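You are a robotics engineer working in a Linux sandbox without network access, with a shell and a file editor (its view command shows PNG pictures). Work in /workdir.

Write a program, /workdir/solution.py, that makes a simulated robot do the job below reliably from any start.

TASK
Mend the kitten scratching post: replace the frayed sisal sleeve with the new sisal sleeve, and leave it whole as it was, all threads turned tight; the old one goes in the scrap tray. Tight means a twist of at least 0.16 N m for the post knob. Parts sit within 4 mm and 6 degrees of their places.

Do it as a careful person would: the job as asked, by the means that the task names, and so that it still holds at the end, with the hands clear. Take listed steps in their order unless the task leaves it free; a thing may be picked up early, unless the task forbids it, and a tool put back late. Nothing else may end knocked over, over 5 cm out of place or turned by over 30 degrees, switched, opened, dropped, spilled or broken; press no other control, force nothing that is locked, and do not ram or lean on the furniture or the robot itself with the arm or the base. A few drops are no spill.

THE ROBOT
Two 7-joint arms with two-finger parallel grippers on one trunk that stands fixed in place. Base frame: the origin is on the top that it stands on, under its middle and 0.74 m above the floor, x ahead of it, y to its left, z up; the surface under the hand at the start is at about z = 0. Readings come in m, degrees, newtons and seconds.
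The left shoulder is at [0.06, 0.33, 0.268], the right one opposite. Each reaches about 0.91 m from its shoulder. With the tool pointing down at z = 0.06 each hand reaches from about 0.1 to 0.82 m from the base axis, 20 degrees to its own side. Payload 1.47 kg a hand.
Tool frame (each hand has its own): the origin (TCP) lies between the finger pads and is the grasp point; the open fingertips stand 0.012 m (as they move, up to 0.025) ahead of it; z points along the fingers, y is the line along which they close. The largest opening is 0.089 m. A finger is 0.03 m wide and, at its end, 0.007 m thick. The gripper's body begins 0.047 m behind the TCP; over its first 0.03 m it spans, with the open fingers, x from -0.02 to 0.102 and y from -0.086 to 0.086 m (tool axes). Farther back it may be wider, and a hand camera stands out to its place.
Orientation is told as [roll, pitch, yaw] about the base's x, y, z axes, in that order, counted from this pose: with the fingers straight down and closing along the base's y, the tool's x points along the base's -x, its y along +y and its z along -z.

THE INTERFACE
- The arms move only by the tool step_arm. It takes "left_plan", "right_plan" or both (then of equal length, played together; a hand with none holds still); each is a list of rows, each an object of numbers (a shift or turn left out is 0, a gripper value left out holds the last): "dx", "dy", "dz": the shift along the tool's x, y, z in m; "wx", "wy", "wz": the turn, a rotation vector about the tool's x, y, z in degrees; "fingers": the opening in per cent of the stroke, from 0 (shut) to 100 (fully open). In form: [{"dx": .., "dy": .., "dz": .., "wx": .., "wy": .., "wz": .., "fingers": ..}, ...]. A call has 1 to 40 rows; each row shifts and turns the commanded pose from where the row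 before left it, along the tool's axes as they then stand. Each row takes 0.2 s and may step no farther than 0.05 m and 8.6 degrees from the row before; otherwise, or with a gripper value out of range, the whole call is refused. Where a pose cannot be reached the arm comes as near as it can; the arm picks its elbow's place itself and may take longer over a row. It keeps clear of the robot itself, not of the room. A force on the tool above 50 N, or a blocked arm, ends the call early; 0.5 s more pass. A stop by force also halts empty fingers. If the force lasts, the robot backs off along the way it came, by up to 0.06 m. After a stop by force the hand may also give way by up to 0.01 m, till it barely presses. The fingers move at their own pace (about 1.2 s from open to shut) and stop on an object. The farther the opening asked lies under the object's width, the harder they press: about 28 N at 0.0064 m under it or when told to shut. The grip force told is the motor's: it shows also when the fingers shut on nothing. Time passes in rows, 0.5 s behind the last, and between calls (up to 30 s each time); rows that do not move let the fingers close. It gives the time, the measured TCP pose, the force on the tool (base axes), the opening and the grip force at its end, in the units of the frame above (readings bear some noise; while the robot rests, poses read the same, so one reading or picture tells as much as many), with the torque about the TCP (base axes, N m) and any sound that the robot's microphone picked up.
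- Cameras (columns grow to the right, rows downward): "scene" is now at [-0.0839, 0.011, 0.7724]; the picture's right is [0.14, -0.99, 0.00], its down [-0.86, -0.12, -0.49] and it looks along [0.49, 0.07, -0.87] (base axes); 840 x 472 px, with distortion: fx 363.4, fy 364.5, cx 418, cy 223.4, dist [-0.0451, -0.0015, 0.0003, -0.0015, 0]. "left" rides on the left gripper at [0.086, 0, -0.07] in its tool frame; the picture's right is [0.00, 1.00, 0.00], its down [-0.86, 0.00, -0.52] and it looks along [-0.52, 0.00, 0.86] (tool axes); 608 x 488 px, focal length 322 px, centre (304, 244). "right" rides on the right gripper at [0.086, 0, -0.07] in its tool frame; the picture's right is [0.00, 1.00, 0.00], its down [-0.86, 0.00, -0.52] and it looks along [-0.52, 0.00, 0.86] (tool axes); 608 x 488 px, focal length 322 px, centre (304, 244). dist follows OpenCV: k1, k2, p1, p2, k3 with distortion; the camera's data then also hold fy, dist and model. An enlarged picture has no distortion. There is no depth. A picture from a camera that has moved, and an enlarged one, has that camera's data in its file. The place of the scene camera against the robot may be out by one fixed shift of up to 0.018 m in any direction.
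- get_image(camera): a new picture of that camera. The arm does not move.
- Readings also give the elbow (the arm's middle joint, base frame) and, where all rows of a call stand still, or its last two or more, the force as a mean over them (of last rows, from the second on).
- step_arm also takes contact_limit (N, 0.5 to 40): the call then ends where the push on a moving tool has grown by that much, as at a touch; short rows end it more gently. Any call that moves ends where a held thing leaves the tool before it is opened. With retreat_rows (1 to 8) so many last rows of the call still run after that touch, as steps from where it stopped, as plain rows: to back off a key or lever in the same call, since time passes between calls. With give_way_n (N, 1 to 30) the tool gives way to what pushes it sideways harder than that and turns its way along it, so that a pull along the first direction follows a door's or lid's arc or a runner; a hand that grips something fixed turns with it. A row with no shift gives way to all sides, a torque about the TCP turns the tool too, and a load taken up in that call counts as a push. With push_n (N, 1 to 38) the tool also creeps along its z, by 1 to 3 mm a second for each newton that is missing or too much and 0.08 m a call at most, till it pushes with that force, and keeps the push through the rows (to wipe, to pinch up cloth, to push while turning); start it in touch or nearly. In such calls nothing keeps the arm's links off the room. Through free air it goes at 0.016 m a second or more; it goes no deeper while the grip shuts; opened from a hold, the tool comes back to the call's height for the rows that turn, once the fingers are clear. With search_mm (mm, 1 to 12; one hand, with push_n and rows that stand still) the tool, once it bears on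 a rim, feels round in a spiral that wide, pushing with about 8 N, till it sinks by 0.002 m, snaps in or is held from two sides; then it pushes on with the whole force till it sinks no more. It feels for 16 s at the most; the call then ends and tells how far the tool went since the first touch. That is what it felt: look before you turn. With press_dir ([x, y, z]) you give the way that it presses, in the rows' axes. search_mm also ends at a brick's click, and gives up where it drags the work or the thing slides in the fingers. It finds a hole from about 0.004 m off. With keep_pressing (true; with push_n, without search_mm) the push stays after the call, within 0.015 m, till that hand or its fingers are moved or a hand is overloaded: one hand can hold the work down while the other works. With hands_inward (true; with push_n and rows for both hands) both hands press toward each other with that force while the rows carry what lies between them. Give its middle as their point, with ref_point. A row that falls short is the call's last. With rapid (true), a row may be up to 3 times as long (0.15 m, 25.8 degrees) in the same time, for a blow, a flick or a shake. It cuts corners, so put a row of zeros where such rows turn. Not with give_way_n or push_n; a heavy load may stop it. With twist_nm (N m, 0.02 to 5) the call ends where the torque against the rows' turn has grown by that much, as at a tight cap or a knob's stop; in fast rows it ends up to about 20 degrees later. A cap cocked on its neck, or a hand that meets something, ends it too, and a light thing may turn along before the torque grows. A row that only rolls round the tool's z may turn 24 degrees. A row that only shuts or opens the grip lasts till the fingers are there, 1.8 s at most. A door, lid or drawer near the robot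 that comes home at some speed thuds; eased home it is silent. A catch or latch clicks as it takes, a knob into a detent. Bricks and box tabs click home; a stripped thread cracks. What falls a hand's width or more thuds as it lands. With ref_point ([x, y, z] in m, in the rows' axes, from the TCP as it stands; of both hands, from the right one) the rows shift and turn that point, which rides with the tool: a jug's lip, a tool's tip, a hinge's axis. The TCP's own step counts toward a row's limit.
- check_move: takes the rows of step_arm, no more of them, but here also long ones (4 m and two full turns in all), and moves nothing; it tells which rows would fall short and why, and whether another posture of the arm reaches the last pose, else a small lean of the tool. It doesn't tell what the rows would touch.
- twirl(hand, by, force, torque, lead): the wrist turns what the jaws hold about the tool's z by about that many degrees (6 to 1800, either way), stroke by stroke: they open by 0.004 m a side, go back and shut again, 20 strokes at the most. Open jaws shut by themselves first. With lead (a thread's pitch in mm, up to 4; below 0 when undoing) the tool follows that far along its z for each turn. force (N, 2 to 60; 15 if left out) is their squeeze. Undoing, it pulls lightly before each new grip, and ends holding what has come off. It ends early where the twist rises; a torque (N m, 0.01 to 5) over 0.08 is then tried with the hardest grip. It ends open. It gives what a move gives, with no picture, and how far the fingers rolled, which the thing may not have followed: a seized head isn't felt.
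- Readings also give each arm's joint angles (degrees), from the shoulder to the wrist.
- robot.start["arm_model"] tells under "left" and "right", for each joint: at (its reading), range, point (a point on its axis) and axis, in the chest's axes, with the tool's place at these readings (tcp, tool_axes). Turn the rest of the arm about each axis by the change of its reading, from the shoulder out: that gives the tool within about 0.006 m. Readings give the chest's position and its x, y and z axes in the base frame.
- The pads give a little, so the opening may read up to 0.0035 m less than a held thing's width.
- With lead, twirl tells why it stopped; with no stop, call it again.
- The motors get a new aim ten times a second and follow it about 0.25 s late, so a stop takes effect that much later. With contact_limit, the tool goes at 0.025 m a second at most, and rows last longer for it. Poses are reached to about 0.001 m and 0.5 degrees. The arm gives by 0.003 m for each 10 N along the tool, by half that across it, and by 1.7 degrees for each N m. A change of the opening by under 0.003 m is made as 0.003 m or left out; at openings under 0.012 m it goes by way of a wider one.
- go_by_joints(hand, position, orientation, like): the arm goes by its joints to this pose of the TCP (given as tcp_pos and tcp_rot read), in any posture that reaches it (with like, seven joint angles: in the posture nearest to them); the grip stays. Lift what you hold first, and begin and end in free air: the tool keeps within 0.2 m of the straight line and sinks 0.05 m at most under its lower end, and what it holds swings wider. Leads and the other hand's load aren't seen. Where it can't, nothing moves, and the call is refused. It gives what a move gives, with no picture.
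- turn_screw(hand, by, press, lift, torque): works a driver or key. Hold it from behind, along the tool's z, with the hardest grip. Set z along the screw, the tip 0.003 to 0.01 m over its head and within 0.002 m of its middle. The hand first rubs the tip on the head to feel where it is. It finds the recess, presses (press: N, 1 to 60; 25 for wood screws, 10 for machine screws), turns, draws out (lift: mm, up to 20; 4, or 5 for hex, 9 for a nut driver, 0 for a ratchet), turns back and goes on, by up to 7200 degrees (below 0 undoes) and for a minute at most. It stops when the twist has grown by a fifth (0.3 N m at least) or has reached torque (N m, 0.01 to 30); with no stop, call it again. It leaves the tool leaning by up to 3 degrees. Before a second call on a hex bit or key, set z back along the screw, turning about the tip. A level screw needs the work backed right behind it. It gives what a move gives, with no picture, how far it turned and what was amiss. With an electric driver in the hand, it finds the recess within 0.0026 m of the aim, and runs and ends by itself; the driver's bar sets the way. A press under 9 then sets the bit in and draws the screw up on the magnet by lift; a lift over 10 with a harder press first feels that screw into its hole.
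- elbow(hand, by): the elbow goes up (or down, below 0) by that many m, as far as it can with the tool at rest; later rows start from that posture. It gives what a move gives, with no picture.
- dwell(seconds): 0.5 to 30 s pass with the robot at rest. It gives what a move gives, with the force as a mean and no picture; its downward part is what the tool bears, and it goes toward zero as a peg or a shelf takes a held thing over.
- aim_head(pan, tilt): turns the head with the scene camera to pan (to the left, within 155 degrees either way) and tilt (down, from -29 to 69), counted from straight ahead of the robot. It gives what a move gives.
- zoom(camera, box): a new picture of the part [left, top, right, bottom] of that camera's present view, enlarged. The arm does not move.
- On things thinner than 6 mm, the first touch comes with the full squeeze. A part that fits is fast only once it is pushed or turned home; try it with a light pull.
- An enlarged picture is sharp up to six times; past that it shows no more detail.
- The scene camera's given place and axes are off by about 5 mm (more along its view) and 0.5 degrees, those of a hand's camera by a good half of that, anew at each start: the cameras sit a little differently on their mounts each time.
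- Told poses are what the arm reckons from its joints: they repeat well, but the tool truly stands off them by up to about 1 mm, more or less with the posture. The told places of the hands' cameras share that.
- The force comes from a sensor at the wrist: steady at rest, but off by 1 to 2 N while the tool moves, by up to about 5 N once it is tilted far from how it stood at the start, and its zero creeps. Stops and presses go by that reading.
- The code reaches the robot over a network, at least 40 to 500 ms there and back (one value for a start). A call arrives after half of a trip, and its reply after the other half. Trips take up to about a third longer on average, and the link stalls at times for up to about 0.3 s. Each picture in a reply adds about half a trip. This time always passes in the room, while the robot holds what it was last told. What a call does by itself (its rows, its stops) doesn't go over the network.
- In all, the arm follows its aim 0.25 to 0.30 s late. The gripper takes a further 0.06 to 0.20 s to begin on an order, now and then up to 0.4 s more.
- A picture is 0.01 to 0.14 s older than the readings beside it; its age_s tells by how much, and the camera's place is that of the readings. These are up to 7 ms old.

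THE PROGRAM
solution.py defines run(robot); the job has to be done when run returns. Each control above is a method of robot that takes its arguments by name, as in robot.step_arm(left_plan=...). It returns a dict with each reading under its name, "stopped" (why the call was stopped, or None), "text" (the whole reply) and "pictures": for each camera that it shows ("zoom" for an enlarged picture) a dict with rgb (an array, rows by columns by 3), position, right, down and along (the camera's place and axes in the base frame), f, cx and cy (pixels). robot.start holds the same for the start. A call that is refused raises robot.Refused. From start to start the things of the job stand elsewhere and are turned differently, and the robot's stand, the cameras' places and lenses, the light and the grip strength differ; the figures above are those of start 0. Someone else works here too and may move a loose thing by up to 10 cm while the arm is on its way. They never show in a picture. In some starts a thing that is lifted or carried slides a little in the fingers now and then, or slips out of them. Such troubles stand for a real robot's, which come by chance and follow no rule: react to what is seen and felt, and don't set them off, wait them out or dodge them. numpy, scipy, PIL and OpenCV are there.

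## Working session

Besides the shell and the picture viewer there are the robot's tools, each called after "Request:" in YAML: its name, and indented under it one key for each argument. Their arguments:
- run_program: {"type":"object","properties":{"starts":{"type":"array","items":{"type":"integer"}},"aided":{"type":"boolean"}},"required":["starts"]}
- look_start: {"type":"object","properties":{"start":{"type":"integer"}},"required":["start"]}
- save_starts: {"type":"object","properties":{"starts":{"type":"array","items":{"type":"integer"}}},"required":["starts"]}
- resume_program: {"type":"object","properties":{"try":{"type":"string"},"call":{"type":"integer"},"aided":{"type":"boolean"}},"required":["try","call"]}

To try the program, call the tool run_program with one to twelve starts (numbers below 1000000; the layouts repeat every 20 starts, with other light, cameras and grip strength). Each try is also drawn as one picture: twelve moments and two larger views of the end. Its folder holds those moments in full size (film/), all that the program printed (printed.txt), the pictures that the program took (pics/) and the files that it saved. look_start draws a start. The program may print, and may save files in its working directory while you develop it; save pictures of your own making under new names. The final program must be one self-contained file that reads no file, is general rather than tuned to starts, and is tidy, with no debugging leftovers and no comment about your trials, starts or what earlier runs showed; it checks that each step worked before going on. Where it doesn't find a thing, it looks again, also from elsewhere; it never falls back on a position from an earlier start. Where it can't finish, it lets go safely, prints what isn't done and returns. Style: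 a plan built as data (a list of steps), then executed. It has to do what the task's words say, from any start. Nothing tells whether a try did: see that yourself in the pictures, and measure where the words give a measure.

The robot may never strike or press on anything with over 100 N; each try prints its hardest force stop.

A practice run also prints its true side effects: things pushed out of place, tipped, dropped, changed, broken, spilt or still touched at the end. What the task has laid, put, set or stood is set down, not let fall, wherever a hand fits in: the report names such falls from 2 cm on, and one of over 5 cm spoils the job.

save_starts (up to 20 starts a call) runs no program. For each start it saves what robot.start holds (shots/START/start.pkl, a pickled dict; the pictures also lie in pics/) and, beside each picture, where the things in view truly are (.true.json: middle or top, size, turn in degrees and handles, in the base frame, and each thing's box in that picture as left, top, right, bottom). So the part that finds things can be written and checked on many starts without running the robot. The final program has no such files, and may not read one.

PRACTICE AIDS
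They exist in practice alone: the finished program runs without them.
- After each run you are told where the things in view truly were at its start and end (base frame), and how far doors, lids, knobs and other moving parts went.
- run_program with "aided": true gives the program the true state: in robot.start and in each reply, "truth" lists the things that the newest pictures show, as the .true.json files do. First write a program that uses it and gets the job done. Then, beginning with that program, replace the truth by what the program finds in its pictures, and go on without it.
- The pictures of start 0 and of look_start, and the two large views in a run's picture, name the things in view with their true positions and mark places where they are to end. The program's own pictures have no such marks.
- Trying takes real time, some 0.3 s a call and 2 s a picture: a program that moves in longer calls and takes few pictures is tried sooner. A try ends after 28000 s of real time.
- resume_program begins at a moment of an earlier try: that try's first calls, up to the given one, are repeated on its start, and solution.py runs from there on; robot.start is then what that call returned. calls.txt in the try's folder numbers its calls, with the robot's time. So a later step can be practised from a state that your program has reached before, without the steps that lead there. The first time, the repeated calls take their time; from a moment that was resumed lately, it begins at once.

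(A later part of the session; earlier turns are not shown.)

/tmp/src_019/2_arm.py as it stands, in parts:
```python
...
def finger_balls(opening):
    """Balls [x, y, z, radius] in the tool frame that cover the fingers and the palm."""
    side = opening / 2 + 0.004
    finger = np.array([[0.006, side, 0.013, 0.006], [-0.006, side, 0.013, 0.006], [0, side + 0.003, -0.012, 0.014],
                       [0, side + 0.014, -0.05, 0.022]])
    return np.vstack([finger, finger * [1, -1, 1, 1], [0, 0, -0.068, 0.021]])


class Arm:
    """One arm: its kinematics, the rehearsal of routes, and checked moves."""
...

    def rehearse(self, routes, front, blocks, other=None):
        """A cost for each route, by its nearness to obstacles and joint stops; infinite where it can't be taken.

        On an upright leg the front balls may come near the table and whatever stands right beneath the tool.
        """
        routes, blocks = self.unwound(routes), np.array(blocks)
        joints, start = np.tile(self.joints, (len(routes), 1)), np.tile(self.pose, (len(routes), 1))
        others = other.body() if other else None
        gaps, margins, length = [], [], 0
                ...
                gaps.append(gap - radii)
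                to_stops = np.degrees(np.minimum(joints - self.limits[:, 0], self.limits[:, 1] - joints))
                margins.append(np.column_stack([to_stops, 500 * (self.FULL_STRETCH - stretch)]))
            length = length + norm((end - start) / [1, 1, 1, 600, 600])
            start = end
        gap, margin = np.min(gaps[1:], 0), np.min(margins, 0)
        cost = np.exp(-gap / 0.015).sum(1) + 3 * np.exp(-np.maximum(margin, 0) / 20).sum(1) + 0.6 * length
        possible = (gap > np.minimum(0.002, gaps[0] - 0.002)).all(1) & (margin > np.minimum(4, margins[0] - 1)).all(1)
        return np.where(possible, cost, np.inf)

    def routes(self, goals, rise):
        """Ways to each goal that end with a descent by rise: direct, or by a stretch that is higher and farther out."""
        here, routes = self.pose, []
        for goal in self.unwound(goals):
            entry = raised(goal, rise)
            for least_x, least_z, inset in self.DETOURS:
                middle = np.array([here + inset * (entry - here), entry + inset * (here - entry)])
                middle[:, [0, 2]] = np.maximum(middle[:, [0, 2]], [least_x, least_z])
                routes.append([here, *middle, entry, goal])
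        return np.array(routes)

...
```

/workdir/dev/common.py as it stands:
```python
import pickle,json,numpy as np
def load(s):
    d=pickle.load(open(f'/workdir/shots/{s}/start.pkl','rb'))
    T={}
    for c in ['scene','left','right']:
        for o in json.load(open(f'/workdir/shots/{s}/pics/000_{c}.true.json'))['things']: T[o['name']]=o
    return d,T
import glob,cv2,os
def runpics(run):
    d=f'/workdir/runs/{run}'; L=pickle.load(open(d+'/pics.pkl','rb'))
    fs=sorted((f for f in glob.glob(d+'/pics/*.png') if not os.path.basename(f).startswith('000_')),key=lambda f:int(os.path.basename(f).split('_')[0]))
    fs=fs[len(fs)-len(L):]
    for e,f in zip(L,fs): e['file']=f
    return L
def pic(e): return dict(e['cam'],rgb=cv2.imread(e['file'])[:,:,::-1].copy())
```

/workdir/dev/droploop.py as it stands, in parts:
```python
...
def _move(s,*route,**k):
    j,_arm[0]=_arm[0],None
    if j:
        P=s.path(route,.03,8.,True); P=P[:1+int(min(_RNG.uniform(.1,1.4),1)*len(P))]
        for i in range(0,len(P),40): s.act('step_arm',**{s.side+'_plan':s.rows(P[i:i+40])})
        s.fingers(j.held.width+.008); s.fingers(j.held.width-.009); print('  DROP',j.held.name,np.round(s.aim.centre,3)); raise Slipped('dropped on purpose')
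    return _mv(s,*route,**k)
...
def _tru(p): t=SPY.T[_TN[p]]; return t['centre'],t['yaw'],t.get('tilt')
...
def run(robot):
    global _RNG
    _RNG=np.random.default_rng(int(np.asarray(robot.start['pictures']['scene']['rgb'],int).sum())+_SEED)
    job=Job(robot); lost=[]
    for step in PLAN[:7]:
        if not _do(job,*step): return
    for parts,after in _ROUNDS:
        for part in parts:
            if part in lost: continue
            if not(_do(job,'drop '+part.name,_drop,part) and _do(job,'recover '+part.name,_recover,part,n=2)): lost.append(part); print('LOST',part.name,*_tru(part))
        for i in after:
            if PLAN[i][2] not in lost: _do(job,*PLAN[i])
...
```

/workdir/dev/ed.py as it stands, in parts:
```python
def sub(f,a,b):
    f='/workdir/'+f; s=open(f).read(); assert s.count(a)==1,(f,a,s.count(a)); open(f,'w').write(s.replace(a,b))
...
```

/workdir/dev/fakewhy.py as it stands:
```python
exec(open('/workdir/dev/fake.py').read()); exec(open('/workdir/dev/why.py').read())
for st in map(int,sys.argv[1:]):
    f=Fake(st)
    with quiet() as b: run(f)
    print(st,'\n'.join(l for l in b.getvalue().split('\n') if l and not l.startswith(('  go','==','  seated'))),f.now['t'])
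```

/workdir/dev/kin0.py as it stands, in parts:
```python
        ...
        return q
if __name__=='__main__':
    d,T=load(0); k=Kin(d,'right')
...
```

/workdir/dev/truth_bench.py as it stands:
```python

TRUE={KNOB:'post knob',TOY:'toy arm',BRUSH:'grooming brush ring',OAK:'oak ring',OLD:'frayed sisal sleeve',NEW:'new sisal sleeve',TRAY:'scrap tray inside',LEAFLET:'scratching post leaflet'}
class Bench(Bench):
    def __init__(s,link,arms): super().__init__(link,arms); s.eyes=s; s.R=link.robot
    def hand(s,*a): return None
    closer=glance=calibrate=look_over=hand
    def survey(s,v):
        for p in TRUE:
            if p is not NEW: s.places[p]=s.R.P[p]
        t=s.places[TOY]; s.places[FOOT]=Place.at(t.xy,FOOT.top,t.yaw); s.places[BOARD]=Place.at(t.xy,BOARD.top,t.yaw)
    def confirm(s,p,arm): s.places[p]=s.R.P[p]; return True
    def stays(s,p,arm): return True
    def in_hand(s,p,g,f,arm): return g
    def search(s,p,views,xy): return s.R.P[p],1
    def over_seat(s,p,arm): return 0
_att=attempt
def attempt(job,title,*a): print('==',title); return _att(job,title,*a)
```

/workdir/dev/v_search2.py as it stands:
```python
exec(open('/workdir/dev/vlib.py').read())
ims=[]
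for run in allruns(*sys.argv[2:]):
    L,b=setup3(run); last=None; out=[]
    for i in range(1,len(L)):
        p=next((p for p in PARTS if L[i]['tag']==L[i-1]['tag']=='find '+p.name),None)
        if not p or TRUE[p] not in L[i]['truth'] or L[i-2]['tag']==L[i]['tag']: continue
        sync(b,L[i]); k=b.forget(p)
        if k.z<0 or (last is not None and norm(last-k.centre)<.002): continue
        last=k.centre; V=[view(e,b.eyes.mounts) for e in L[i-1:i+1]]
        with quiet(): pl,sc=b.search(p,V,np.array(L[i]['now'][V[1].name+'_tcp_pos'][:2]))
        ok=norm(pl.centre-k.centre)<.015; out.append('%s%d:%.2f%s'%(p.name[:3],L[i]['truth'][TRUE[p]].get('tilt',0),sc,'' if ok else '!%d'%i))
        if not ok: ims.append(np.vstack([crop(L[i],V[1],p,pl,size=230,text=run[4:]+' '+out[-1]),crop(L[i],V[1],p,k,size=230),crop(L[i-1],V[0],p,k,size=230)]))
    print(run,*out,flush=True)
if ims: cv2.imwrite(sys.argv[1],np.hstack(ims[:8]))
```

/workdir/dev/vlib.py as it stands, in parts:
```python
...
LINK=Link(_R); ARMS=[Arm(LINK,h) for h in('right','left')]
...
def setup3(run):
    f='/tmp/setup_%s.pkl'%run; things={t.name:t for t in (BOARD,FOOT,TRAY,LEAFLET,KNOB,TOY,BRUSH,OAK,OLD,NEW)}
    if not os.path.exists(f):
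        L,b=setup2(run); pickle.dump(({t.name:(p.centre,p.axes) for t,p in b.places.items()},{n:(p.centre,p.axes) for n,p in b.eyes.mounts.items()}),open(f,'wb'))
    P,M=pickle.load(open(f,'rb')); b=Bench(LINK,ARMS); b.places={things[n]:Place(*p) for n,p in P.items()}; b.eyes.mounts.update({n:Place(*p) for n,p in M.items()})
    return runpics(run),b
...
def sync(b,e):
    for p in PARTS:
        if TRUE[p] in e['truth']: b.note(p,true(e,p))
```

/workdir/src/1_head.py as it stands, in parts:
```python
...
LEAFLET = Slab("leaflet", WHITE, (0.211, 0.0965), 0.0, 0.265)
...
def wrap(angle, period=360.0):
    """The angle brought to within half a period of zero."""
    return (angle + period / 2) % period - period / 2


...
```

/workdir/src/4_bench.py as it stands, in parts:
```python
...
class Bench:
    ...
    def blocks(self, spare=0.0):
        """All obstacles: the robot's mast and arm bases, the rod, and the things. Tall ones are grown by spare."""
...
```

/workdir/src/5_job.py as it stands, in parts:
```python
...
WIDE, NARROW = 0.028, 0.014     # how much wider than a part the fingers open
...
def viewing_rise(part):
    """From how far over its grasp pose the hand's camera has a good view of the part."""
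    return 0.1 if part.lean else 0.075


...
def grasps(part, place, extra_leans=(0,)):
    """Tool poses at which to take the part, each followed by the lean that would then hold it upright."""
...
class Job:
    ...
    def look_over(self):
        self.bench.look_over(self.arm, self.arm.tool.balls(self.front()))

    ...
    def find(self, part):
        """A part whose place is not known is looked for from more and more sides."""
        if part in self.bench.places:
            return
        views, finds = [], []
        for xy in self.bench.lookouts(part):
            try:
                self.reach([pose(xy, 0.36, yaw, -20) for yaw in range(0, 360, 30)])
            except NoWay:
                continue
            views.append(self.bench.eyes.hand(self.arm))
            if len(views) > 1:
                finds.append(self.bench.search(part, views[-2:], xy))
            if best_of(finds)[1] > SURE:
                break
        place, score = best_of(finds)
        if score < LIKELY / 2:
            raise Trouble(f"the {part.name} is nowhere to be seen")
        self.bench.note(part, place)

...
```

View /tmp/m.png

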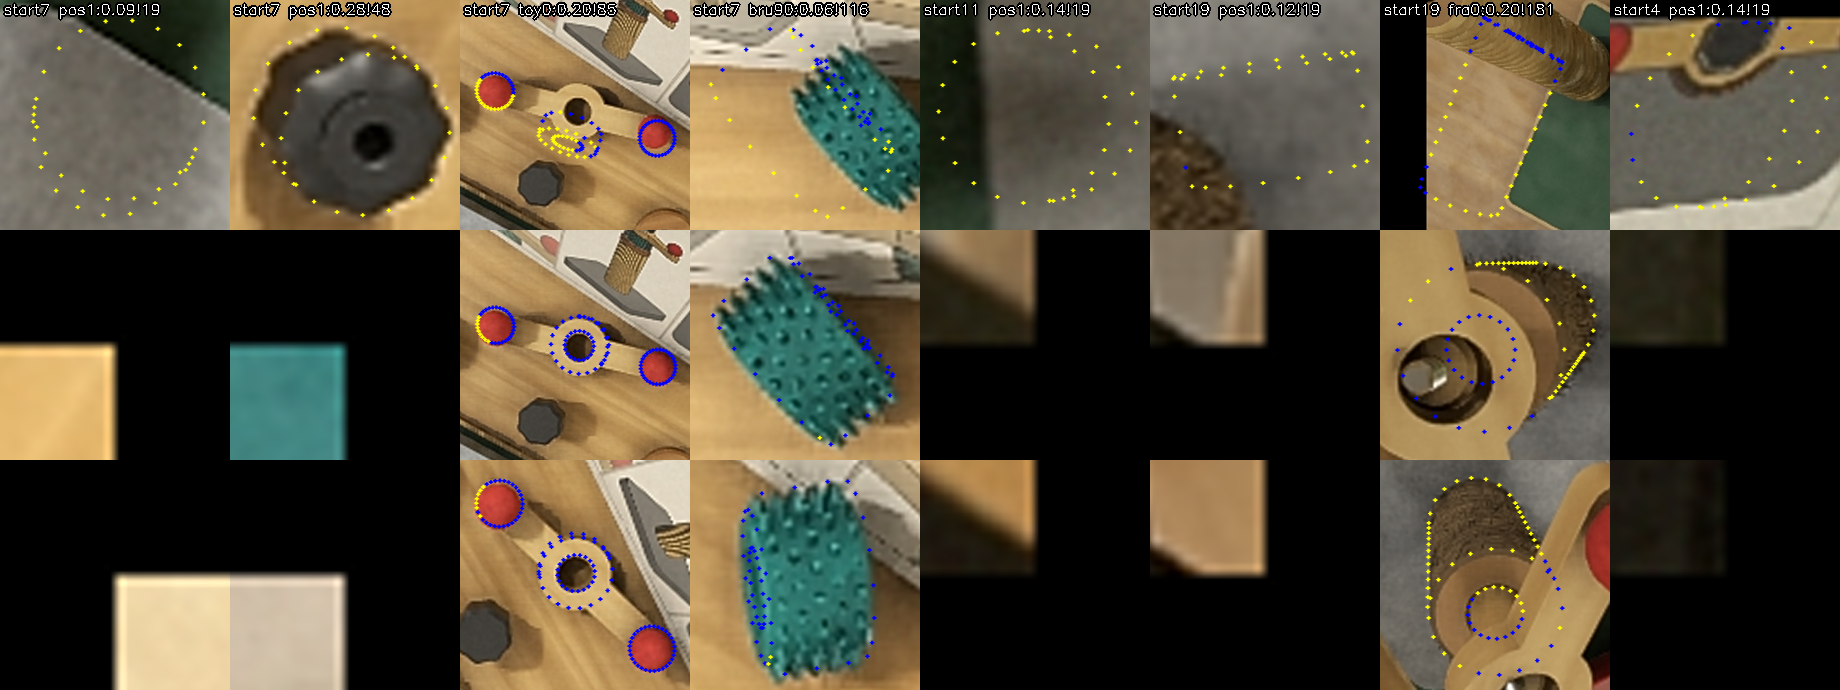

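```bash
cd /workdir && python3 - <<'E'
exec(open('/workdir/dev/ed.py').read())
sub('src/5_job.py','''            if len(views) > 1:
                finds''','''            if finds:
                self.look_over()
            if len(views) > 1:
                finds''')
sub('dev/droploop.py',"        for i in after:","            if part in lost and _tru(part)[0][2]>.1: return\n        for i in after:")
sub('dev/droploop.py',"_RNG.uniform(.1,1.4)","_RNG.uniform(.1,1.15)")
E
dev/build.sh dev dev/marks.py dev/droploop.py; OMP_NUM_THREADS=1 python3 dev/fakewhy.py 0 9 | cut -c1-300
```

```text
0 screw the post knob on tight: the post knob has jammed above its seat
screw the post knob on tight: the post knob has jammed above its seat
screw the post knob on tight: the post knob has jammed above its seat
screw the post knob on tight: the post knob has jammed above its seat
screw the post knob on tight: the post knob has jammed above its seat
Not done: screw the post knob on tight; take the hands clear 418.4
9 screw the post knob on tight: the post knob has jammed above its seat
screw the post knob on tight: the post knob has jammed above its seat
screw the post knob on tight: the post knob has jammed above its seat
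screw the post knob on tight: the post knob has jammed above its seat
screw the post knob on tight: the post knob has jammed above its seat
Not done: screw the post knob on tight; take the hands clear 406.8
```

```bash
cd /workdir && grep -n "twirl" dev/fake.py; python3 - <<'E'
import pickle
L=pickle.load(open('/workdir/runs/019_start36/pics.pkl','rb'))
print([e['now']['fingers rolled'] for e in L if 'fingers rolled' in e['now']])
E
```

```text
21:    def twirl(s,hand,by,**k):
[-540.0, -360.0, -540.0]
```

Request:
run_program:
  starts: [0,3,4,7,9,12,14,19]
  aided: true

```text
start 0: the program ran to its end; ended at 3131 s after 1419 calls; force stops 1, the hardest at 56 N; side effects: ironing board is still touched; picture: runs/020_start0/film.png
truly, at the start (base frame, m): new sisal sleeve middle [0.214, 0.248, 0.085], turned -9.0 degrees; oak ring middle [0.29, 0.07, 0.19], turned -90.0 degrees; grooming brush ring middle [0.29, 0.07, 0.213], turned -90.0 degrees; toy arm middle [0.29, 0.07, 0.248], turned -90.0 degrees; post knob middle [0.29, 0.07, 0.257], turned -90.0 degrees; frayed sisal sleeve middle [0.29, 0.07, 0.107], turned -90.0 degrees; scrap tray inside top [0.29, -0.128, 0.014], turned -90.0 degrees; kitten post foot middle [0.29, 0.07, 0.133], turned -90.0 degrees
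truly, at the end (base frame, m): 
st knob: the fingers do not get round the post knob
recover post knob: the fingers do not get round the post knob
LOST post knob [0.416, -0.041, 0.017] -92.0 32
drop brush ring: the fingers do not get round the brush ring
drop brush ring: the fingers do not get round the brush ring
drop brush ring: the brush ring did not come to rest at the right height
LOST brush ring [0.432, -0.075, 0.036] 81.0 176
recover oak ring: the fingers do not get round the oak ring
recover oak ring: the left arm stopped in row 30 (left hand): the force on the tool passed its limit at 56 N (the readings are from after the stop); the commanded pose is now the measured one
LOST oak ring [0.41, -0.316, 0.008] -109.0 0 real 4413 s

start 3: the program ran to its end; ended at 2232 s after 967 calls; force stops 1, the hardest at 50 N; side effects: claw sleeve is still touched; picture: runs/020_start3/film.png
truly, at the start (base frame, m): new sisal sleeve middle [0.219, 0.322, 0.085], turned 96.0 degrees; oak ring middle [0.24, 0.17, 0.19], turned -90.0 degrees; grooming brush ring middle [0.24, 0.17, 0.213], turned -90.0 degrees; toy arm middle [0.24, 0.17, 0.248], turned -90.0 degrees; post knob middle [0.24, 0.17, 0.257], turned -90.0 degrees; frayed sisal sleeve middle [0.24, 0.17, 0.107], turned -90.0 degrees; scrap tray inside top [0.24, -0.028, 0.014], turned -90.0 degrees; scratching post leaflet middle [0.508, 0.151, 0.133], turned -81.0 degrees; kitten post foot middle [0.24, 0.17, 0.133], turned -90.0 degrees; scrap tray middle [0.24, -0.028, 0.026], turned -90.0 degrees; mending board middle [0.24, 0.17, 0.005], turned -90.0 degrees
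truly, at the end (base frame, m): 
: neither arm has a clear way
LOST toy arm [0.278, -0.055, 0.042] -16.0 93
recover oak ring: the fingers do not hold the oak ring
lay the frayed sleeve in the scrap tray: the frayed sleeve did not come to rest at the right height
lay the frayed sleeve in the scrap tray: the left arm stopped in row 22 (left hand): the force on the tool passed its limit at 50 N (the readings are from after the stop); the commanded pose is now th
lay the frayed sleeve in the scrap tray: the frayed sleeve did not come to rest at the right height
recover new sleeve: the fingers do not get round the new sleeve
recover new sleeve: the fingers do not hold the new sleeve
LOST new sleeve [0.124, 0.253, 0.039] -37.0 99 real 4116 s

start 4: the program ran to its end; ended at 2747 s after 1138 calls; force stops 0; side effects: none; picture: runs/020_start4/film.png
truly, at the start (base frame, m): new sisal sleeve middle [0.217, 0.283, 0.085], turned -155.0 degrees; oak ring middle [0.29, 0.07, 0.19], turned -90.0 degrees; grooming brush ring middle [0.29, 0.07, 0.213], turned -90.0 degrees; toy arm middle [0.29, 0.07, 0.248], turned -90.0 degrees; post knob middle [0.29, 0.07, 0.257], turned -90.0 degrees; frayed sisal sleeve middle [0.29, 0.07, 0.107], turned -90.0 degrees; scrap tray inside top [0.29, -0.128, 0.014], turned -90.0 degrees
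truly, at the end (base frame, m): new sisal sleeve middle [0.289, 0.07, 0.107], turned -84.0 degrees; oak ring middle [0.438, 0.0, 0.008], turned -3.0 degrees; grooming brush ring middle [0.361, -0.256, 0.015], turned 0.0 degrees; toy arm middle [0.452, 0.284, 0.02], turned 60.0 degrees; post knob middle [0.345, 0.198, 0.028], turned 139.0 degrees; frayed sisal sleeve middle [0.287, -0.125, 0.04], turned -89.0 degrees; scrap tray inside top [0.289, -0.132, 0.014], turned -90.0 degrees; scratching post leaflet middle [0.584, -0.031, 0.133], turned -85.0 degrees; kitten post foot middle [0.29, 0.07, 0.133], turned -90.0 degrees; mending board middle [0.29, 0.07, 0.005], turned -90.0 degrees; scrap tray middle [0.289, -0.132, 0.026], turned -90.0 degrees
drop toy arm: neither arm has a clear way
drop toy arm: the fingers do not get round the toy arm
drop toy arm: the fingers do not get round the toy arm
LOST toy arm [0.452, 0.284, 0.02] 60.0 0
recover brush ring: the brush ring does not come to sit well in the fingers
recover brush ring: the brush ring does not come to sit well in the fingers
LOST brush ring [0.361, -0.256, 0.015] 0.0 180
recover post knob: the fingers do not get round the post knob
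recover post knob: the fingers do not get round the post knob
LOST post knob [0.345, 0.198, 0.028] 139.0 90 real 3986 s

start 7: the program ran to its end; ended at 2492 s after 1068 calls; force stops 0; side effects: none; picture: runs/020_start7/film.png
truly, at the start (base frame, m): new sisal sleeve middle [0.21, 0.293, 0.085], turned 123.0 degrees; oak ring middle [0.29, 0.12, 0.19], turned -90.0 degrees; grooming brush ring middle [0.29, 0.12, 0.213], turned -90.0 degrees; toy arm middle [0.29, 0.12, 0.248], turned -90.0 degrees; post knob middle [0.29, 0.12, 0.257], turned -90.0 degrees; frayed sisal sleeve middle [0.29, 0.12, 0.107], turned -90.0 degrees; scrap tray inside top [0.29, -0.078, 0.014], turned -90.0 degrees; scrap tray middle [0.29, -0.078, 0.026], turned -90.0 degrees; scratching post leaflet middle [0.575, 0.168, 0.133], turned -99.0 degrees; kitten post foot middle [0.29, 0.12, 0.133], turned -90.0 degrees
truly, at the end (base frame, m): new sisal sleeve middle [0.36, 0.248, 0.036], turned -128.0 degrees; oak ring middle [0.404, 0.287, 0.015], turned 39.0 degrees; grooming brush ring middle [0.403, 0.147, 0.036], turned -107.0 degrees; toy arm middle [0.431, -0.225, 0.02], turned -120.0 degrees; post knob middle [0.408, -0.003, 0.014], turned 116.0 degrees; frayed sisal sleeve middle [0.456, 0.143, 0.027], turned 171.0 degrees; scrap tray inside top [0.29, -0.079, 0.014], turned -90.0 degrees
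ome to rest at the right height
recover frayed sleeve: the fingers do not get round the frayed sleeve
LOST frayed sleeve [0.46, 0.151, 0.04] -180.0 101
recover new sleeve: the new sleeve did not come to rest at the right height
recover new sleeve: the fingers do not get round the new sleeve
LOST new sleeve [0.361, 0.249, 0.036] -131.0 90
recover post knob: the fingers do not get round the post knob
recover post knob: the fingers do not get round the post knob
LOST post knob [0.408, -0.003, 0.014] 116.0 180
recover brush ring: the brush ring did not come to rest at the right height
recover brush ring: the fingers do not get round the brush ring
LOST brush ring [0.403, 0.147, 0.036] -107.0 156 real 3716 s

start 9: the program ran to its end; ended at 1245 s after 541 calls; force stops 0; side effects: none; picture: runs/020_start9/film.png
truly, at the start (base frame, m): new sisal sleeve middle [0.634, -0.017, 0.085], turned -119.0 degrees; oak ring middle [0.47, 0.01, 0.19], turned 180.0 degrees; grooming brush ring middle [0.47, 0.01, 0.213], turned -180.0 degrees; toy arm middle [0.47, 0.01, 0.248], turned -180.0 degrees; post knob middle [0.47, 0.01, 0.257], turned -180.0 degrees; frayed sisal sleeve middle [0.47, 0.01, 0.107], turned -180.0 degrees; scrap tray inside top [0.272, 0.01, 0.014], turned 180.0 degrees; scratching post leaflet middle [0.39, -0.331, 0.133], turned -179.0 degrees
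truly, at the end (base frame, m): new sisal sleeve middle [0.634, -0.017, 0.085], turned -119.0 degrees; oak ring middle [0.466, 0.01, 0.241], turned 31.0 degrees; grooming brush ring middle [0.403, -0.13, 0.015], turned -93.0 degrees; toy arm middle [0.473, 0.261, 0.02], turned -180.0 degrees; post knob middle [0.417, 0.142, 0.014], turned 108.0 degrees; frayed sisal sleeve middle [0.47, 0.01, 0.107], turned -180.0 degrees; scrap tray inside top [0.272, 0.01, 0.014], turned -180.0 degrees; kitten post foot middle [0.47, 0.01, 0.133], turned -180.0 degrees; mending board middle [0.47, 0.01, 0.005], turned -180.0 degrees; scrap tray middle [0.272, 0.01, 0.026], turned -180.0 degrees
drop post knob: the part has left the fingers
recover post knob: the part has left the fingers
drop brush ring: the part has left the fingers
recover oak ring: the fingers do not hold the oak ring
recover oak ring: the fingers do not hold the oak ring
LOST oak ring [0.466, 0.01, 0.241] 31.0 28 real 2006 s

start 12: the program ran to its end; ended at 2630 s after 1222 calls; force stops 0; side effects: none; picture: runs/020_start12/film.png
truly, at the start (base frame, m): new sisal sleeve middle [0.228, 0.211, 0.085], turned -40.0 degrees; oak ring middle [0.29, 0.07, 0.19], turned -90.0 degrees; grooming brush ring middle [0.29, 0.07, 0.213], turned -90.0 degrees; toy arm middle [0.29, 0.07, 0.248], turned -90.0 degrees; post knob middle [0.29, 0.07, 0.257], turned -90.0 degrees; frayed sisal sleeve middle [0.29, 0.07, 0.107], turned -90.0 degrees; scrap tray inside top [0.29, -0.128, 0.014], turned -90.0 degrees
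truly, at the end (base frame, m): new sisal sleeve middle [0.29, 0.071, 0.107], turned 74.0 degrees; oak ring middle [0.458, -0.011, 0.022], turned -5.0 degrees; grooming brush ring middle [0.438, 0.15, 0.015], turned -144.0 degrees; toy arm middle [0.442, 0.001, 0.02], turned -56.0 degrees; post knob middle [0.372, -0.043, 0.024], turned 70.0 degrees; frayed sisal sleeve middle [0.291, -0.126, 0.04], turned -81.0 degrees; scrap tray inside top [0.29, -0.13, 0.014], turned -91.0 degrees
recover post knob: the fingers do not get round the post knob
recover post knob: the fingers do not get round the post knob
LOST post knob [0.382, -0.041, 0.024] 66.0 180
recover toy arm: the fingers do not get round the toy arm
recover toy arm: neither arm has a clear way
recover toy arm: neither arm has a clear way
LOST toy arm [0.433, 0.007, 0.039] -44.0 22
drop brush ring: the fingers do not get round the brush ring
recover oak ring: the fingers do not get round the oak ring
recover oak ring: the fingers do not get round the oak ring
LOST oak ring [0.458, -0.011, 0.022] -5.0 180 real 3869 s

start 14: the program ran to its end; ended at 2263 s after 1057 calls; force stops 0; side effects: none; picture: runs/020_start14/film.png
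truly, at the start (base frame, m): new sisal sleeve middle [0.313, 0.162, 0.085], turned -72.0 degrees; oak ring middle [0.29, 0.02, 0.19], turned -90.0 degrees; grooming brush ring middle [0.29, 0.02, 0.213], turned -90.0 degrees; toy arm middle [0.29, 0.02, 0.248], turned -90.0 degrees; post knob middle [0.29, 0.02, 0.257], turned -90.0 degrees; frayed sisal sleeve middle [0.29, 0.02, 0.107], turned -90.0 degrees; scrap tray inside top [0.29, -0.178, 0.014], turned -90.0 degrees; scratching post leaflet middle [0.562, 0.132, 0.133], turned -103.0 degrees; kitten post foot middle [0.29, 0.02, 0.133], turned -90.0 degrees
truly, at the end (base frame, m): new sisal sleeve middle [0.29, 0.02, 0.107], turned 171.0 degrees; oak ring middle [0.432, 0.165, 0.008], turned 111.0 degrees; grooming brush ring middle [0.253, -0.132, 0.04], turned -161.0 degrees; toy arm middle [0.573, -0.242, 0.017], turned -130.0 degrees; post knob middle [0.303, -0.138, 0.028], turned 50.0 degrees; frayed sisal sleeve middle [0.291, -0.186, 0.04], turned -90.0 degrees; scrap tray inside top [0.29, -0.178, 0.014], turned -90.0 degrees; scratching post leaflet middle [0.562, 0.132, 0.133], turned -103.0 degrees; kitten post foot middle [0.29, 0.02, 0.133], turned -90.0 degrees; mending board middle [0.29, 0.02, 0.005], turned -90.0 degrees; scrap tray middle [0.29, -0.178, 0.026], turned -90.0 degrees
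recover toy arm: neither arm has a clear way
recover toy arm: neither arm has a clear way
LOST toy arm [0.573, -0.242, 0.017] -130.0 120
recover post knob: the fingers do not get round the post knob
recover post knob: the fingers do not get round the post knob
LOST post knob [0.302, -0.139, 0.028] 48.0 180
recover brush ring: the fingers do not get round the brush ring
recover brush ring: the fingers do not get round the brush ring
LOST brush ring [0.253, -0.132, 0.04] -161.0 90 real 3424 s

start 19: the program ran to its end; ended at 739 s after 241 calls; force stops 0; side effects: none; picture: runs/020_start19/film.png
truly, at the start (base frame, m): new sisal sleeve middle [0.334, 0.324, 0.085], turned -17.0 degrees; oak ring middle [0.29, 0.07, 0.19], turned -90.0 degrees; grooming brush ring middle [0.29, 0.07, 0.213], turned -90.0 degrees; toy arm middle [0.29, 0.07, 0.248], turned -90.0 degrees; post knob middle [0.29, 0.07, 0.257], turned -90.0 degrees; frayed sisal sleeve middle [0.29, 0.07, 0.107], turned -90.0 degrees; scrap tray inside top [0.29, -0.128, 0.014], turned -90.0 degrees; kitten post foot middle [0.29, 0.07, 0.133], turned -90.0 degrees; scratching post leaflet middle [0.569, 0.111, 0.133], turned -108.0 degrees
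truly, at the end (base frame, m): new sisal sleeve middle [0.334, 0.324, 0.085], turned -17.0 degrees; oak ring middle [0.291, -0.256, 0.008], turned 144.0 degrees; grooming brush ring middle [0.43, 0.225, 0.015], turned -96.0 degrees; toy arm middle [0.529, -0.241, 0.02], turned 150.0 degrees; post knob middle [0.269, -0.04, 0.028], turned 14.0 degrees; frayed sisal sleeve middle [0.29, 0.07, 0.107], turned -90.0 degrees; scrap tray inside top [0.29, -0.129, 0.014], turned -90.0 degrees; scrap tray middle [0.29, -0.129, 0.026], turned -90.0 degrees; kitten post foot middle [0.29, 0.07, 0.133], turned -90.0 degrees; mending board middle [0.29, 0.07, 0.005], turned -90.0 degrees; scratching post leaflet middle [0.569, 0.111, 0.133], turned -108.0 degrees
 toy arm: the right arm has no clear way
drop toy arm: the right arm has no clear way
LOST toy arm [0.529, -0.241, 0.02] 150.0 0
drop brush ring: the right arm has no clear way
drop brush ring: the right arm has no clear way
drop brush ring: the right arm has no clear way
LOST brush ring [0.43, 0.225, 0.015] -96.0 0
drop oak ring: the right arm has no clear way
drop oak ring: the right arm has no clear way
drop oak ring: the right arm has no clear way
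LOST oak ring [0.291, -0.256, 0.008] 144.0 0
drop frayed sleeve: the right arm has no clear way
drop frayed sleeve: the right arm has no clear way
drop frayed sleeve: the right arm has no clear way
LOST frayed sleeve [0.29, 0.07, 0.107] -90.0 0 real 1207 s
```

```bash
cd /workdir; cat > dev/ev2.py <<'E'
import sys,re
for r in sys.argv[1:]:
    print('##',r); cur=None; out=[]
    for n,l in enumerate(open(f'/workdir/runs/{r}/log.txt'),1):
        l=l.strip(); nums=lambda: re.sub(r'\b0\.','.',l[l.index('['):]).replace(', ',',').replace('.0 ',' ')
        if l.startswith('DROP'): cur=[l.split()[1][:3]+'@%d'%n,None,'']; out.append(cur)
        elif l.startswith('LAY') and cur and not cur[1]: cur[1]=nums()
        elif l.startswith('NOWAY') and cur and cur[2][-2:] not in('ok','ST'): cur[2]+='n'
        elif l.startswith('GOT') and cur: cur[2]+=' ok'
        elif l.startswith('LOST'):
            if cur and cur[0][:3]==l.split()[1][:3]: cur[2]+=' LOST'
            else: cur=[l.split()[1][:3]+'@%d undropped'%n,nums(),'LOST']; out.append(cur)
    print('; '.join('%s %s %s'%(a,b,re.sub('n+',lambda m:'%dn'%len(m[0]),c)) for a,b,c in out))
E
python3 dev/ev2.py 020_start{0,3,4,7,9,12,14,19}
```

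```text
## 020_start0
pos@206 [.415,-.01,.014] 31 0  ok; toy@274 [.529,-.241,.017] 109 120  LOST; bru@419 [.429,.02,.026] 1 90 2n ok; oak@711 [.281,-.03,.033] -28 44  ok ok; fra@843 [.29,.07,.107] -88 0  ok; new@956 [.215,.245,.085] -5 0  ok; pos@1072 [.416,-.041,.017] -92 32 5n LOST; bru@1974 undropped [.432,-.075,.036] 81 176 LOST; oak@1993 [.41,-.316,.008] -109 0 3n LOST
## 020_start3
pos@206 [.244,.091,.046] 116 0 3n LOST; toy@597 [.278,-.055,.042] -16 93 1n LOST; bru@794 [.327,.096,.317] 156 0  ok; oak@859 [.242,.167,.241] 78 28  ok; fra@995 [.24,.17,.107] -84 0  ok; new@1204 [.126,.251,.044] -28 104 3n LOST; bru@1594 [.313,.096,.058] 2 90  ok; oak@1726 [.448,-.177,.008] 56 180  ok
## 020_start4
pos@207 [.447,-.039,.014] 135 180  ok; toy@742 undropped [.452,.284,.02] 60 0 LOST; bru@769 [.289,-.037,.036] -180 90  LOST; oak@1165 [.33,-.032,.032] -180 39  ok; fra@1263 [.289,.07,.107] -100 0  ok; new@1376 [.29,.07,.107] -75 0  ok; pos@1503 [.345,.198,.028] 139 90 6n LOST; oak@1890 [.362,-.001,.04] 96 0  ok
## 020_start7
pos@212 [.363,.116,.046] 52 180  ok; toy@465 undropped [.431,-.225,.02] -120 0 LOST; bru@488 [.287,.119,.247] 41 14  ok; oak@584 [.392,.28,.018] 49 24  LOST; fra@682 [.319,-.07,.056] -175 103  ok LOST; new@1043 [.21,.294,.085] 124 0  ok LOST; pos@1276 [.408,-.003,.014] 116 180 7n LOST; bru@1615 [.361,.11,.047] -161 0  ok LOST
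## 020_start9
pos@230 [.47,.166,.014] -47 0  ok ok; toy@419 [.542,.241,.02] -180 0  ok; bru@591 [.461,-.056,.047] -151 180  ok; oak@685 [.467,.009,.241] 30 28 3n LOST
## 020_start12
pos@202 [.382,-.041,.024] 66 180 2n LOST; toy@588 [.359,-.025,.057] -34 4 2n ok; bru@859 [.293,.065,.248] -166 23  ok; oak@951 [.371,.118,.04] -83 0  ok; fra@1065 [.29,.07,.107] -76 0  ok; new@1193 [.223,.125,.058]  90  ok; toy@1333 [.433,.007,.039] -44 22  LOST; bru@1699 [.418,.245,.015] 5 180  ok; oak@1768 [.459,-.014,.022] -6 180 2n LOST
## 020_start14
pos@201 [.521,-.232,.014] 63 0  ok; toy@267 [.573,-.242,.017] -130 120  LOST; bru@356 [.293,-.198,.029] -135 0  ok; oak@418 [.344,.264,.018] 28 0  ok; fra@488 [.29,.02,.107] -146 0  ok; new@599 [.43,.14,.075] -123 0  ok; pos@728 [.302,-.139,.028] 48 180 9n LOST; bru@1271 [.254,-.133,.04] -162 90 3n LOST; oak@1869 [.338,.154,.018] 2 180  ok
## 020_start19
pos@208 [.269,-.04,.028] 14 90  LOST; toy@420 undropped [.529,-.241,.02] 150 0 LOST; bru@433 undropped [.43,.225,.015] -96 0 LOST; oak@446 undropped [.291,-.256,.008] 144 0 LOST; fra@459 undropped [.29,.07,.107] -90 0 LOST
```

```bash
cd /workdir && cat > dev/ln.sh <<'E'
#!/bin/bash
# ln.sh run from to [q]: compact log lines (q keeps joints)
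sed -n "$2,$3p" /workdir/runs/$1/log.txt | grep -v "check every\|^  recheck\|^  over [lps].*[0-9] $" | { [ -n "$4" ] && cat || sed 's/ q \[[^]]*\]//'; } | sed "s/^ *//; s/step_ //; s/ t[0-9.]* / /; s/, /,/g; s/\b0\././g; s/stopped in row [0-9]* ([a-z]* hand): //; s/{'camera': '\(.\)[a-z]*'}/\1/; s/the //g; s/  */ /g" | cut -c1-170
E
chmod +x dev/*.sh; echo A4; dev/ln.sh 020_start4 596 742 | grep -v "^#" | head -24; echo A7; dev/ln.sh 020_start7 330 465 | grep -v "^#" | grep -v "^T" | head -14; echo B; dev/ln.sh 020_start19 208 420 q | grep -B9 -m1 "no clear way"; echo C; n=$(grep -n "passed its limit" runs/020_start0/log.txt | head -1 | cut -d: -f1); dev/ln.sh 020_start0 $((n-14)) $n q
```

```text
A4
NOWAY toy arm
drop toy arm: fingers do not get round toy arm
== let go safely 1044.9
== drop toy arm 1046.1
search toy arm .29 [.4658 .1806 .0075] 0 134.9
over leaflet .31 .44 .5 -2.7 -1.2 MOVED
search toy arm .27 [.4717 .1876 .0075] 0 142.7
search toy arm .19 [.4644 .1738 .023 ] 121 114.5
over leaflet .31 .48 1.0 -3.1 -.9 MOVED
search toy arm .27 [.3999 .2991 .023 ] 121 88.2
over leaflet .09 .41 2.9 -3.7 -1.5 MOVED
search toy arm .39 [.4719 .1902 .0075] 0 145.7
confirm toy arm .52 [.4511 .2851 .0075] 0 60.3
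NOWAY toy arm
search toy arm .27 [.4548 .1719 .0075] 0 122.3
over leaflet .31 .44 .7 -2.7 -1.2 MOVED
search toy arm .27 [.4733 .1898 .0075] 0 145.0
search toy arm .19 [.4644 .1736 .023 ] 121 114.5
over leaflet .31 .48 .9 -3.2 -.9 MOVED
search toy arm .25 [.3991 .2987 .023 ] 121 88.8
over leaflet .14 .35 1.5 -3.8 -1.1 MOVED
search toy arm .29 [.4675 .1844 .0075] 0 138.6
confirm toy arm .48 [.4512 .2851 .0075] 0 60.5
NOWAY toy arm
A7
confirm post knob .43 [ .5563 -.2555 .014 ] 0 -62.6
hole .02 facing .89
== drop toy arm 635.1
NOWAY toy arm
search toy arm .51 [ .4302 -.2258 .0075] 0 59.6
NOWAY toy arm
search toy arm .39 [ .4314 -.226 .0075] 0 59.7
NOWAY toy arm
search toy arm .42 [ .4442 -.2344 .033 ] 118 59.5
drop toy arm: neither arm has a clear way
== let go safely 706.0
== drop toy arm 719.1
search toy arm .26 [ .4301 -.2256 .0075] 0 59.7
search toy arm .1 [ .2912 -.0328 .037 ] 121 163.2
B
recover post knob: post knob is nowhere to be seen
== let go safely 718.1
#228 r [.2713,-.056,.0797] [.0,59.9,-81.2] F [.2,-.3,.4] w .0635 .0 q [106,-64,-112,170,-28,3,-80] 
== recover post knob 719.7
recover post knob: post knob is nowhere to be seen
== let go safely 719.7
#229 r [.2713,-.056,.0797] [.0,59.9,-81.2] F [.1,-.4,.4] w .0635 .0 q [106,-64,-112,170,-28,3,-80] 
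LOST post knob [.269,-.04,.028] 14.0 90
== drop toy arm 721.5
drop toy arm: right arm has no clear way
C
over post's foot .47 .63 -2.1 -.9 .4 MOVED
search oak ring .17 [.141 .1018 .0275] 90 98.5
#1413 l [.1798,.0713,.3605] [-.2,19.8,59.8] F [.3,.0,-.9] w .0887 .1 q [10,-51,22,134,37,96,-93] 
#1414 pic544 l find oak ring
#1415 pic545 s look_over
#1416 pic546 l look_over
over leaflet .13 .34 .3 -3.7 .9 MOVED
search oak ring .18 [.1254 .0732 .0275] 90 90.8
#1418 l [.2203,.7006,.1479] [-4.8,-28.4,179.0] F [1.0,-3.0,3.4] w .0872 .0 q [-34,3,-19,129,-28,64,-40] force on tool passed its limit at 56 N (readings are from after st
```

```bash
cd /workdir && ls runs/020_start0/film | head -20; dev/ln.sh 020_start19 208 420 q | grep -B14 -m1 "nowhere"; python3 - <<'E'
import cv2,numpy as np
a=cv2.imread('/workdir/runs/020_start0/film.png'); print(a.shape); h=a.shape[0]
cv2.imwrite('/tmp/m.png',a[int(h*.6):])
E
```

```text
00_0s.png
01_1646s.png
02_2037s.png
03_2341s.png
04_2615s.png
05_2710s.png
06_2772s.png
07_2863s.png
08_2994s.png
09_3049s.png
10_3098s.png
11_3131s.png
#215 l [.1794,.0704,.3594] [.1,20.1,60.2] F [-.3,1.2,-.1] w .0887 .1 q [38,-46,7,136,25,85,-78] 
#216 pic80 l find post knob
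#217 pic81 s look_over
#218 pic82 l look_over
search post knob .29 [ .2698 -.0427 .028 ] 90 16.4
#220 l [.3062,.6207,.4806] [-.3,-.1,-130.3] F [.0,1.2,.3] w .0887 .0 q [-23,-12,-22,87,-5,105,5] 
#222 r [.2741,-.0556,.1096] [.0,60.0,-73.6] F [.2,-.5,.9] w .0635 .1 q [101,-68,-102,165,-26,19,-79] 
#223 pic83 r confirm post knob
confirm post knob .19 [ .2695 -.043 .028 ] 90 8.7
hole .11 facing .14
#224 r [.2718,-.0563,.11] [.0,59.9,-81.2] F [.1,-.6,.5] w .0635 .0 q [100,-64,-103,171,-27,8,-76] 
#225 r [.2714,-.0562,.061] [-.2,59.9,-81.4] F [.9,.0,1.6] w .0635 .1 q [110,-65,-117,168,-29,1,-83] TOUCH
#226 r [.2711,-.0561,.0796] [.0,59.9,-81.2] F [.5,-.4,.5] w .0635 .0 q [106,-64,-111,170,-28,3,-80] 
#227 r [.2714,-.056,.0797] [.0,59.9,-81.2] F [.1,-.4,.4] w .0635 .1 q [106,-64,-112,170,-28,3,-80] 
recover post knob: post knob is nowhere to be seen
(1000, 1280, 3)
```

View /tmp/m.png

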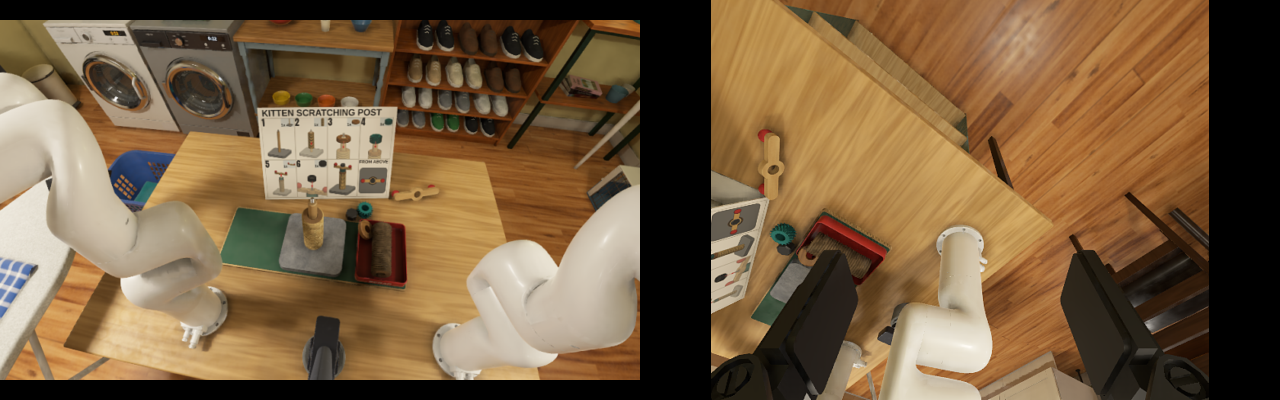

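```bash
cd /workdir && cat > dev/replay.py <<'E'
# replay.py run logline part : why no way?
exec(open('/workdir/dev/vlib.py').read())
import re,collections
src=open('/workdir/src/2_arm.py').read(); import textwrap
s=textwrap.dedent(src[src.index('    def rehearse'):src.index('    def routes')]).replace('    return np.where(possible','    self.why=(gap,margin,gaps[0],margins[0],len(front))\n    return np.where(possible'); exec(s); Arm.rehearse=rehearse
def state(run,line):
    L,b=setup3(run); lines=open(f'/workdir/runs/{run}/log.txt').read().split('\n')[:line]
    i=int([m for l in lines for m in re.findall(r' pic(\d+) ',l)][-1]); e=L[i]; sync(b,e); LINK.now=e['now']
    for a in ARMS: a.aim=a.tool
    return L,b,i
def why(a,goals,rise,front,b):
    R=a.routes(goals,rise); c=a.rehearse(R,front,b.blocks()); gap,mar,g0,m0,n=a.why; out=[]
    for k,g in enumerate(goals):
        sl=slice(k*6,k*6+6)
        if np.isfinite(c[sl]).any(): out.append('%d/%d:%.0f'%(wrap(g[3]),g[4],c[sl].min())); continue
        bad=(gap[sl]<=np.minimum(.002,g0[sl]-.002)); bm=mar[sl]<=np.minimum(4,m0[sl]-1); j=np.argmin(bad.sum(1)+bm.sum(1))
        out.append('%d/%d:'%(wrap(g[3]),g[4])+','.join([('f%d'%q if q<n else 'h%d'%(q-n))+'=%d'%(1000*gap[sl][j,q]) for q in np.nonzero(bad[j])[0]][:3]+['J%d'%(q+1) for q in np.nonzero(bm[j])[0]]))
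    print(' ',a.side[0],*out)
if __name__=='__main__':
  for spec in sys.argv[1:]:
    run,line,p=spec.split(','); p=eval(p); L,b,i=state(run,int(line)); pl=b.places[p]; print(spec,pl.centre,round(pl.tilt),'leaflet',b.places[LEAFLET].xy,round(b.places[LEAFLET].yaw))
    for a in ARMS: why(a,grasps(p,pl)[:,:5],viewing_rise(p),finger_balls(p.width+NARROW),b)
E
OMP_NUM_THREADS=1 python3 dev/replay.py 020_start4,596,TOY 020_start7,345,TOY; dev/ln.sh 020_start7 340 362 q; dev/ln.sh 020_start4 330 420 q | grep -A6 -B3 -m1 "drop toy"
```

```text
020_start4,596,TOY [0.452 0.284 0.007] 0 leaflet [ 0.585 -0.031] -85
  r 60/0:f1=0,f2=-5,h10=-52,J7,J8 -120/0:f4=0,f6=-5,h10=-50,J8
  l 60/0:f1=-2,f2=-8 -120/0:f4=-2,f6=-8
020_start7,345,TOY [ 0.431 -0.225  0.007] 0 leaflet [0.575 0.168] -99
  r -119/0:f5=0,f6=-8 60/0:f0=0,f2=-8
  l -119/0:f5=0,f6=-8 60/0:f0=0,f2=-8
confirm post knob .43 [ .5563 -.2555 .014 ] 0 -62.6
hole .02 facing .89
== drop toy arm 635.1
#212 r [.3018,-.6214,.4783] [-.2,.0,129.6] F [-.6,.7,.0] w .0496 .0 q [-7,-15,-34,88,-9,105,8] 
NOWAY toy arm
#214 r [.4317,-.1648,.36] [.2,19.8,149.9] F [-.5,-.3,.2] w .0888 .0 q [7,-24,22,121,-9,71,60] 
#215 pic59 r find toy arm
#217 r [.4319,-.2854,.3604] [-.3,20.2,149.8] F [-.5,-.2,.3] w .0888 .1 q [5,-33,7,130,-10,67,45] 
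#218 pic60 r find toy arm
search toy arm .51 [ .4302 -.2258 .0075] 0 59.6
#220 r [.2497,-.6591,.4796] [-.1,.0,120.0] F [-.5,.7,-.1] w .0888 .1 q [-11,-16,-38,87,-10,106,10] 
NOWAY toy arm
#222 r [.4312,-.1657,.359] [-.1,19.7,-59.9] F [-.6,1.4,-.1] w .0883 .2 q [52,-13,-34,108,12,87,-103] 
#223 pic61 r find toy arm
#225 r [.4299,-.2863,.3595] [.2,20.2,-90.1] F [-.6,1.3,.2] w .0883 .0 q [40,-27,-36,119,5,81,-83] 
#226 pic62 r find toy arm
```

```bash
cd /workdir
f() { dev/ln.sh 020_start$1 $2 $3 | grep -v "^#.*pic\|^==\|MOVED\|^hole" | awk '!/^#/ || /TOUCH|left tool/ || $NF+0>5' | sed 's/ F \[[^]]*\]//; s/^#[0-9]* //; s/\(search\|confirm\|^T\) [a-z ]*/\1 /' | head -$4 | paste -s -d';'; echo; }
echo oakhang; f 9 685 800 9; echo brushsit; f 4 900 1100 16; echo knobtray; f 12 202 588 14; echo oakleaning; f 7 584 682 12; echo newlean; f 3 1204 1594 22
```

```text
oakhang
DROP oak ring [.464 .009 .316];search .46 [.4674 .0095 .2431] 29 -1.4;LAY oak ring [.467,.009,.241] 30.0 28;confirm .45 [.4667 .01 .2431] 29 28.6;confirm .52 [.4672 .0096 .2431] 29 19.8;T [.466,.01,.241] 31.0 28;recover oak ring: fingers do not hold oak ring;search .27 [ .156 -.0057 .0275] 90 -.1;search .21 [ .1561 -.0052 .0275] 90 -1.6

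brushsit
T [.432,.0,.026] 88.0 90;T [.432,.0,.026] 89.0 90;confirm .28 [ 4.312e-01 -3.000e-04 2.550e-02] 90 91.4;confirm .29 [ 4.32e-01 -3.00e-04 2.55e-02] 90 86.2;r [.4316,-.0002,.0371] [.2,-4.8,-4.0] w .055 27.9 ;T [.432,-.001,.026] 88.0 90;r [.4318,-.0005,.0955] [.2,-4.9,-4.0] w .055 28.3 ;T [.432,-.001,.084] 88.0 90;r [.4301,-.0756,.0971] [.1,-5.0,-.3] w .0542 27.5 ;T [.43,-.076,.086] 92.0 90;r [.4303,-.0749,.0469] [.1,-5.0,.1] w .0542 28.1 ;T [.431,-.075,.035] 92.0 90;r [.4308,-.0749,.0371] [.1,-5.0,.1] w .0542 27.9 TOUCH;T [.431,-.075,.026] 92.0 90;confirm .31 [ .4307 -.0755 .0255] 90 -86.2;confirm .26 [ .4302 -.0754 .0255] 90 -85.2

knobtray
DROP post knob [.351 .012 .329];search .36 [ .3818 -.0405 .024 ] 0 .4;LAY post knob [.382,-.041,.024] 66.0 180;confirm .14 [ .384 -.0314 .024 ] 0 4.0;search .23 [ .3821 -.0403 .024 ] 0 -.6;search .17 [.3124 .0487 .05 ] 90 102.0;search .13 [.2522 .0884 .05 ] 90 85.1;search .14 [ .3831 -.0354 .0357] 45 47.9;search .25 [ .3823 -.0402 .024 ] 0 -.6;confirm .31 [ .3821 -.0399 .024 ] 0 3.0;confirm .27 [ .3824 -.0419 .024 ] 180 -24.6;confirm .3 [ .3818 -.0428 .024 ] 180 -13.4;r [.3884,-.0539,.0621] [-.1,60.1,-58.0] w .0649 .2 TOUCH;search .16 [ .3811 -.0378 .0413] 39 9.0

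oakleaning
DROP oak ring [.298 .098 .317];search .46 [.3912 .2826 .0159] 17 84.5;LAY oak ring [.392,.28,.018] 49.0 24;confirm .4 [.3937 .2805 .0159] 17 87.0;l [.3989,.2802,.0352] [.1,17.0,-3.2] w .058 27.7 ;T [.392,.281,.018] 49.0 23;T [.393,.281,.017] 34.0 20;recover oak ring: fingers do not hold oak ring;T [.397,.281,.016] 35.0 19;search .49 [.3951 .2821 .0159] 17 75.3;LAY oak ring [.397,.281,.016] 35.0 19;confirm .57 [.396 .2816 .0159] 17 57.8

newlean
DROP new sleeve [.222 .313 .334];T [.261,-.02,.014] -92.0 None;T [.126,.251,.044] -28.0 104;T [.245,.091,.046] 121.0 0;T [.261,-.02,.026] -92.0 0;search .45 [.1249 .2512 .0436] 74 136.7;LAY new sleeve [.126,.251,.044] -28.0 104;T [.245,.09,.046] 121.0 0;T [.126,.251,.044] -28.0 103;NOWAY new sleeve;T [.126,.252,.044] -29.0 103;T [.24,.169,.133] -90.0 0;T [.125,.252,.043] -29.0 103;T [.125,.252,.043] -30.0 103;search .23 [.1267 .2536 .0337] 84 133.7;search .2 [.517 .4535 .026 ] 90 1.3;T [.125,.252,.043] -31.0 102;search .15 [ .0263 -.124 .026 ] 90 -.5;search .14 [ .4734 -.1445 .026 ] 90 -.5;search .1 [ .3884 -.0764 .026 ] 90 5.3;NOWAY new sleeve;T [.125,.252,.042] -32.0 102
```

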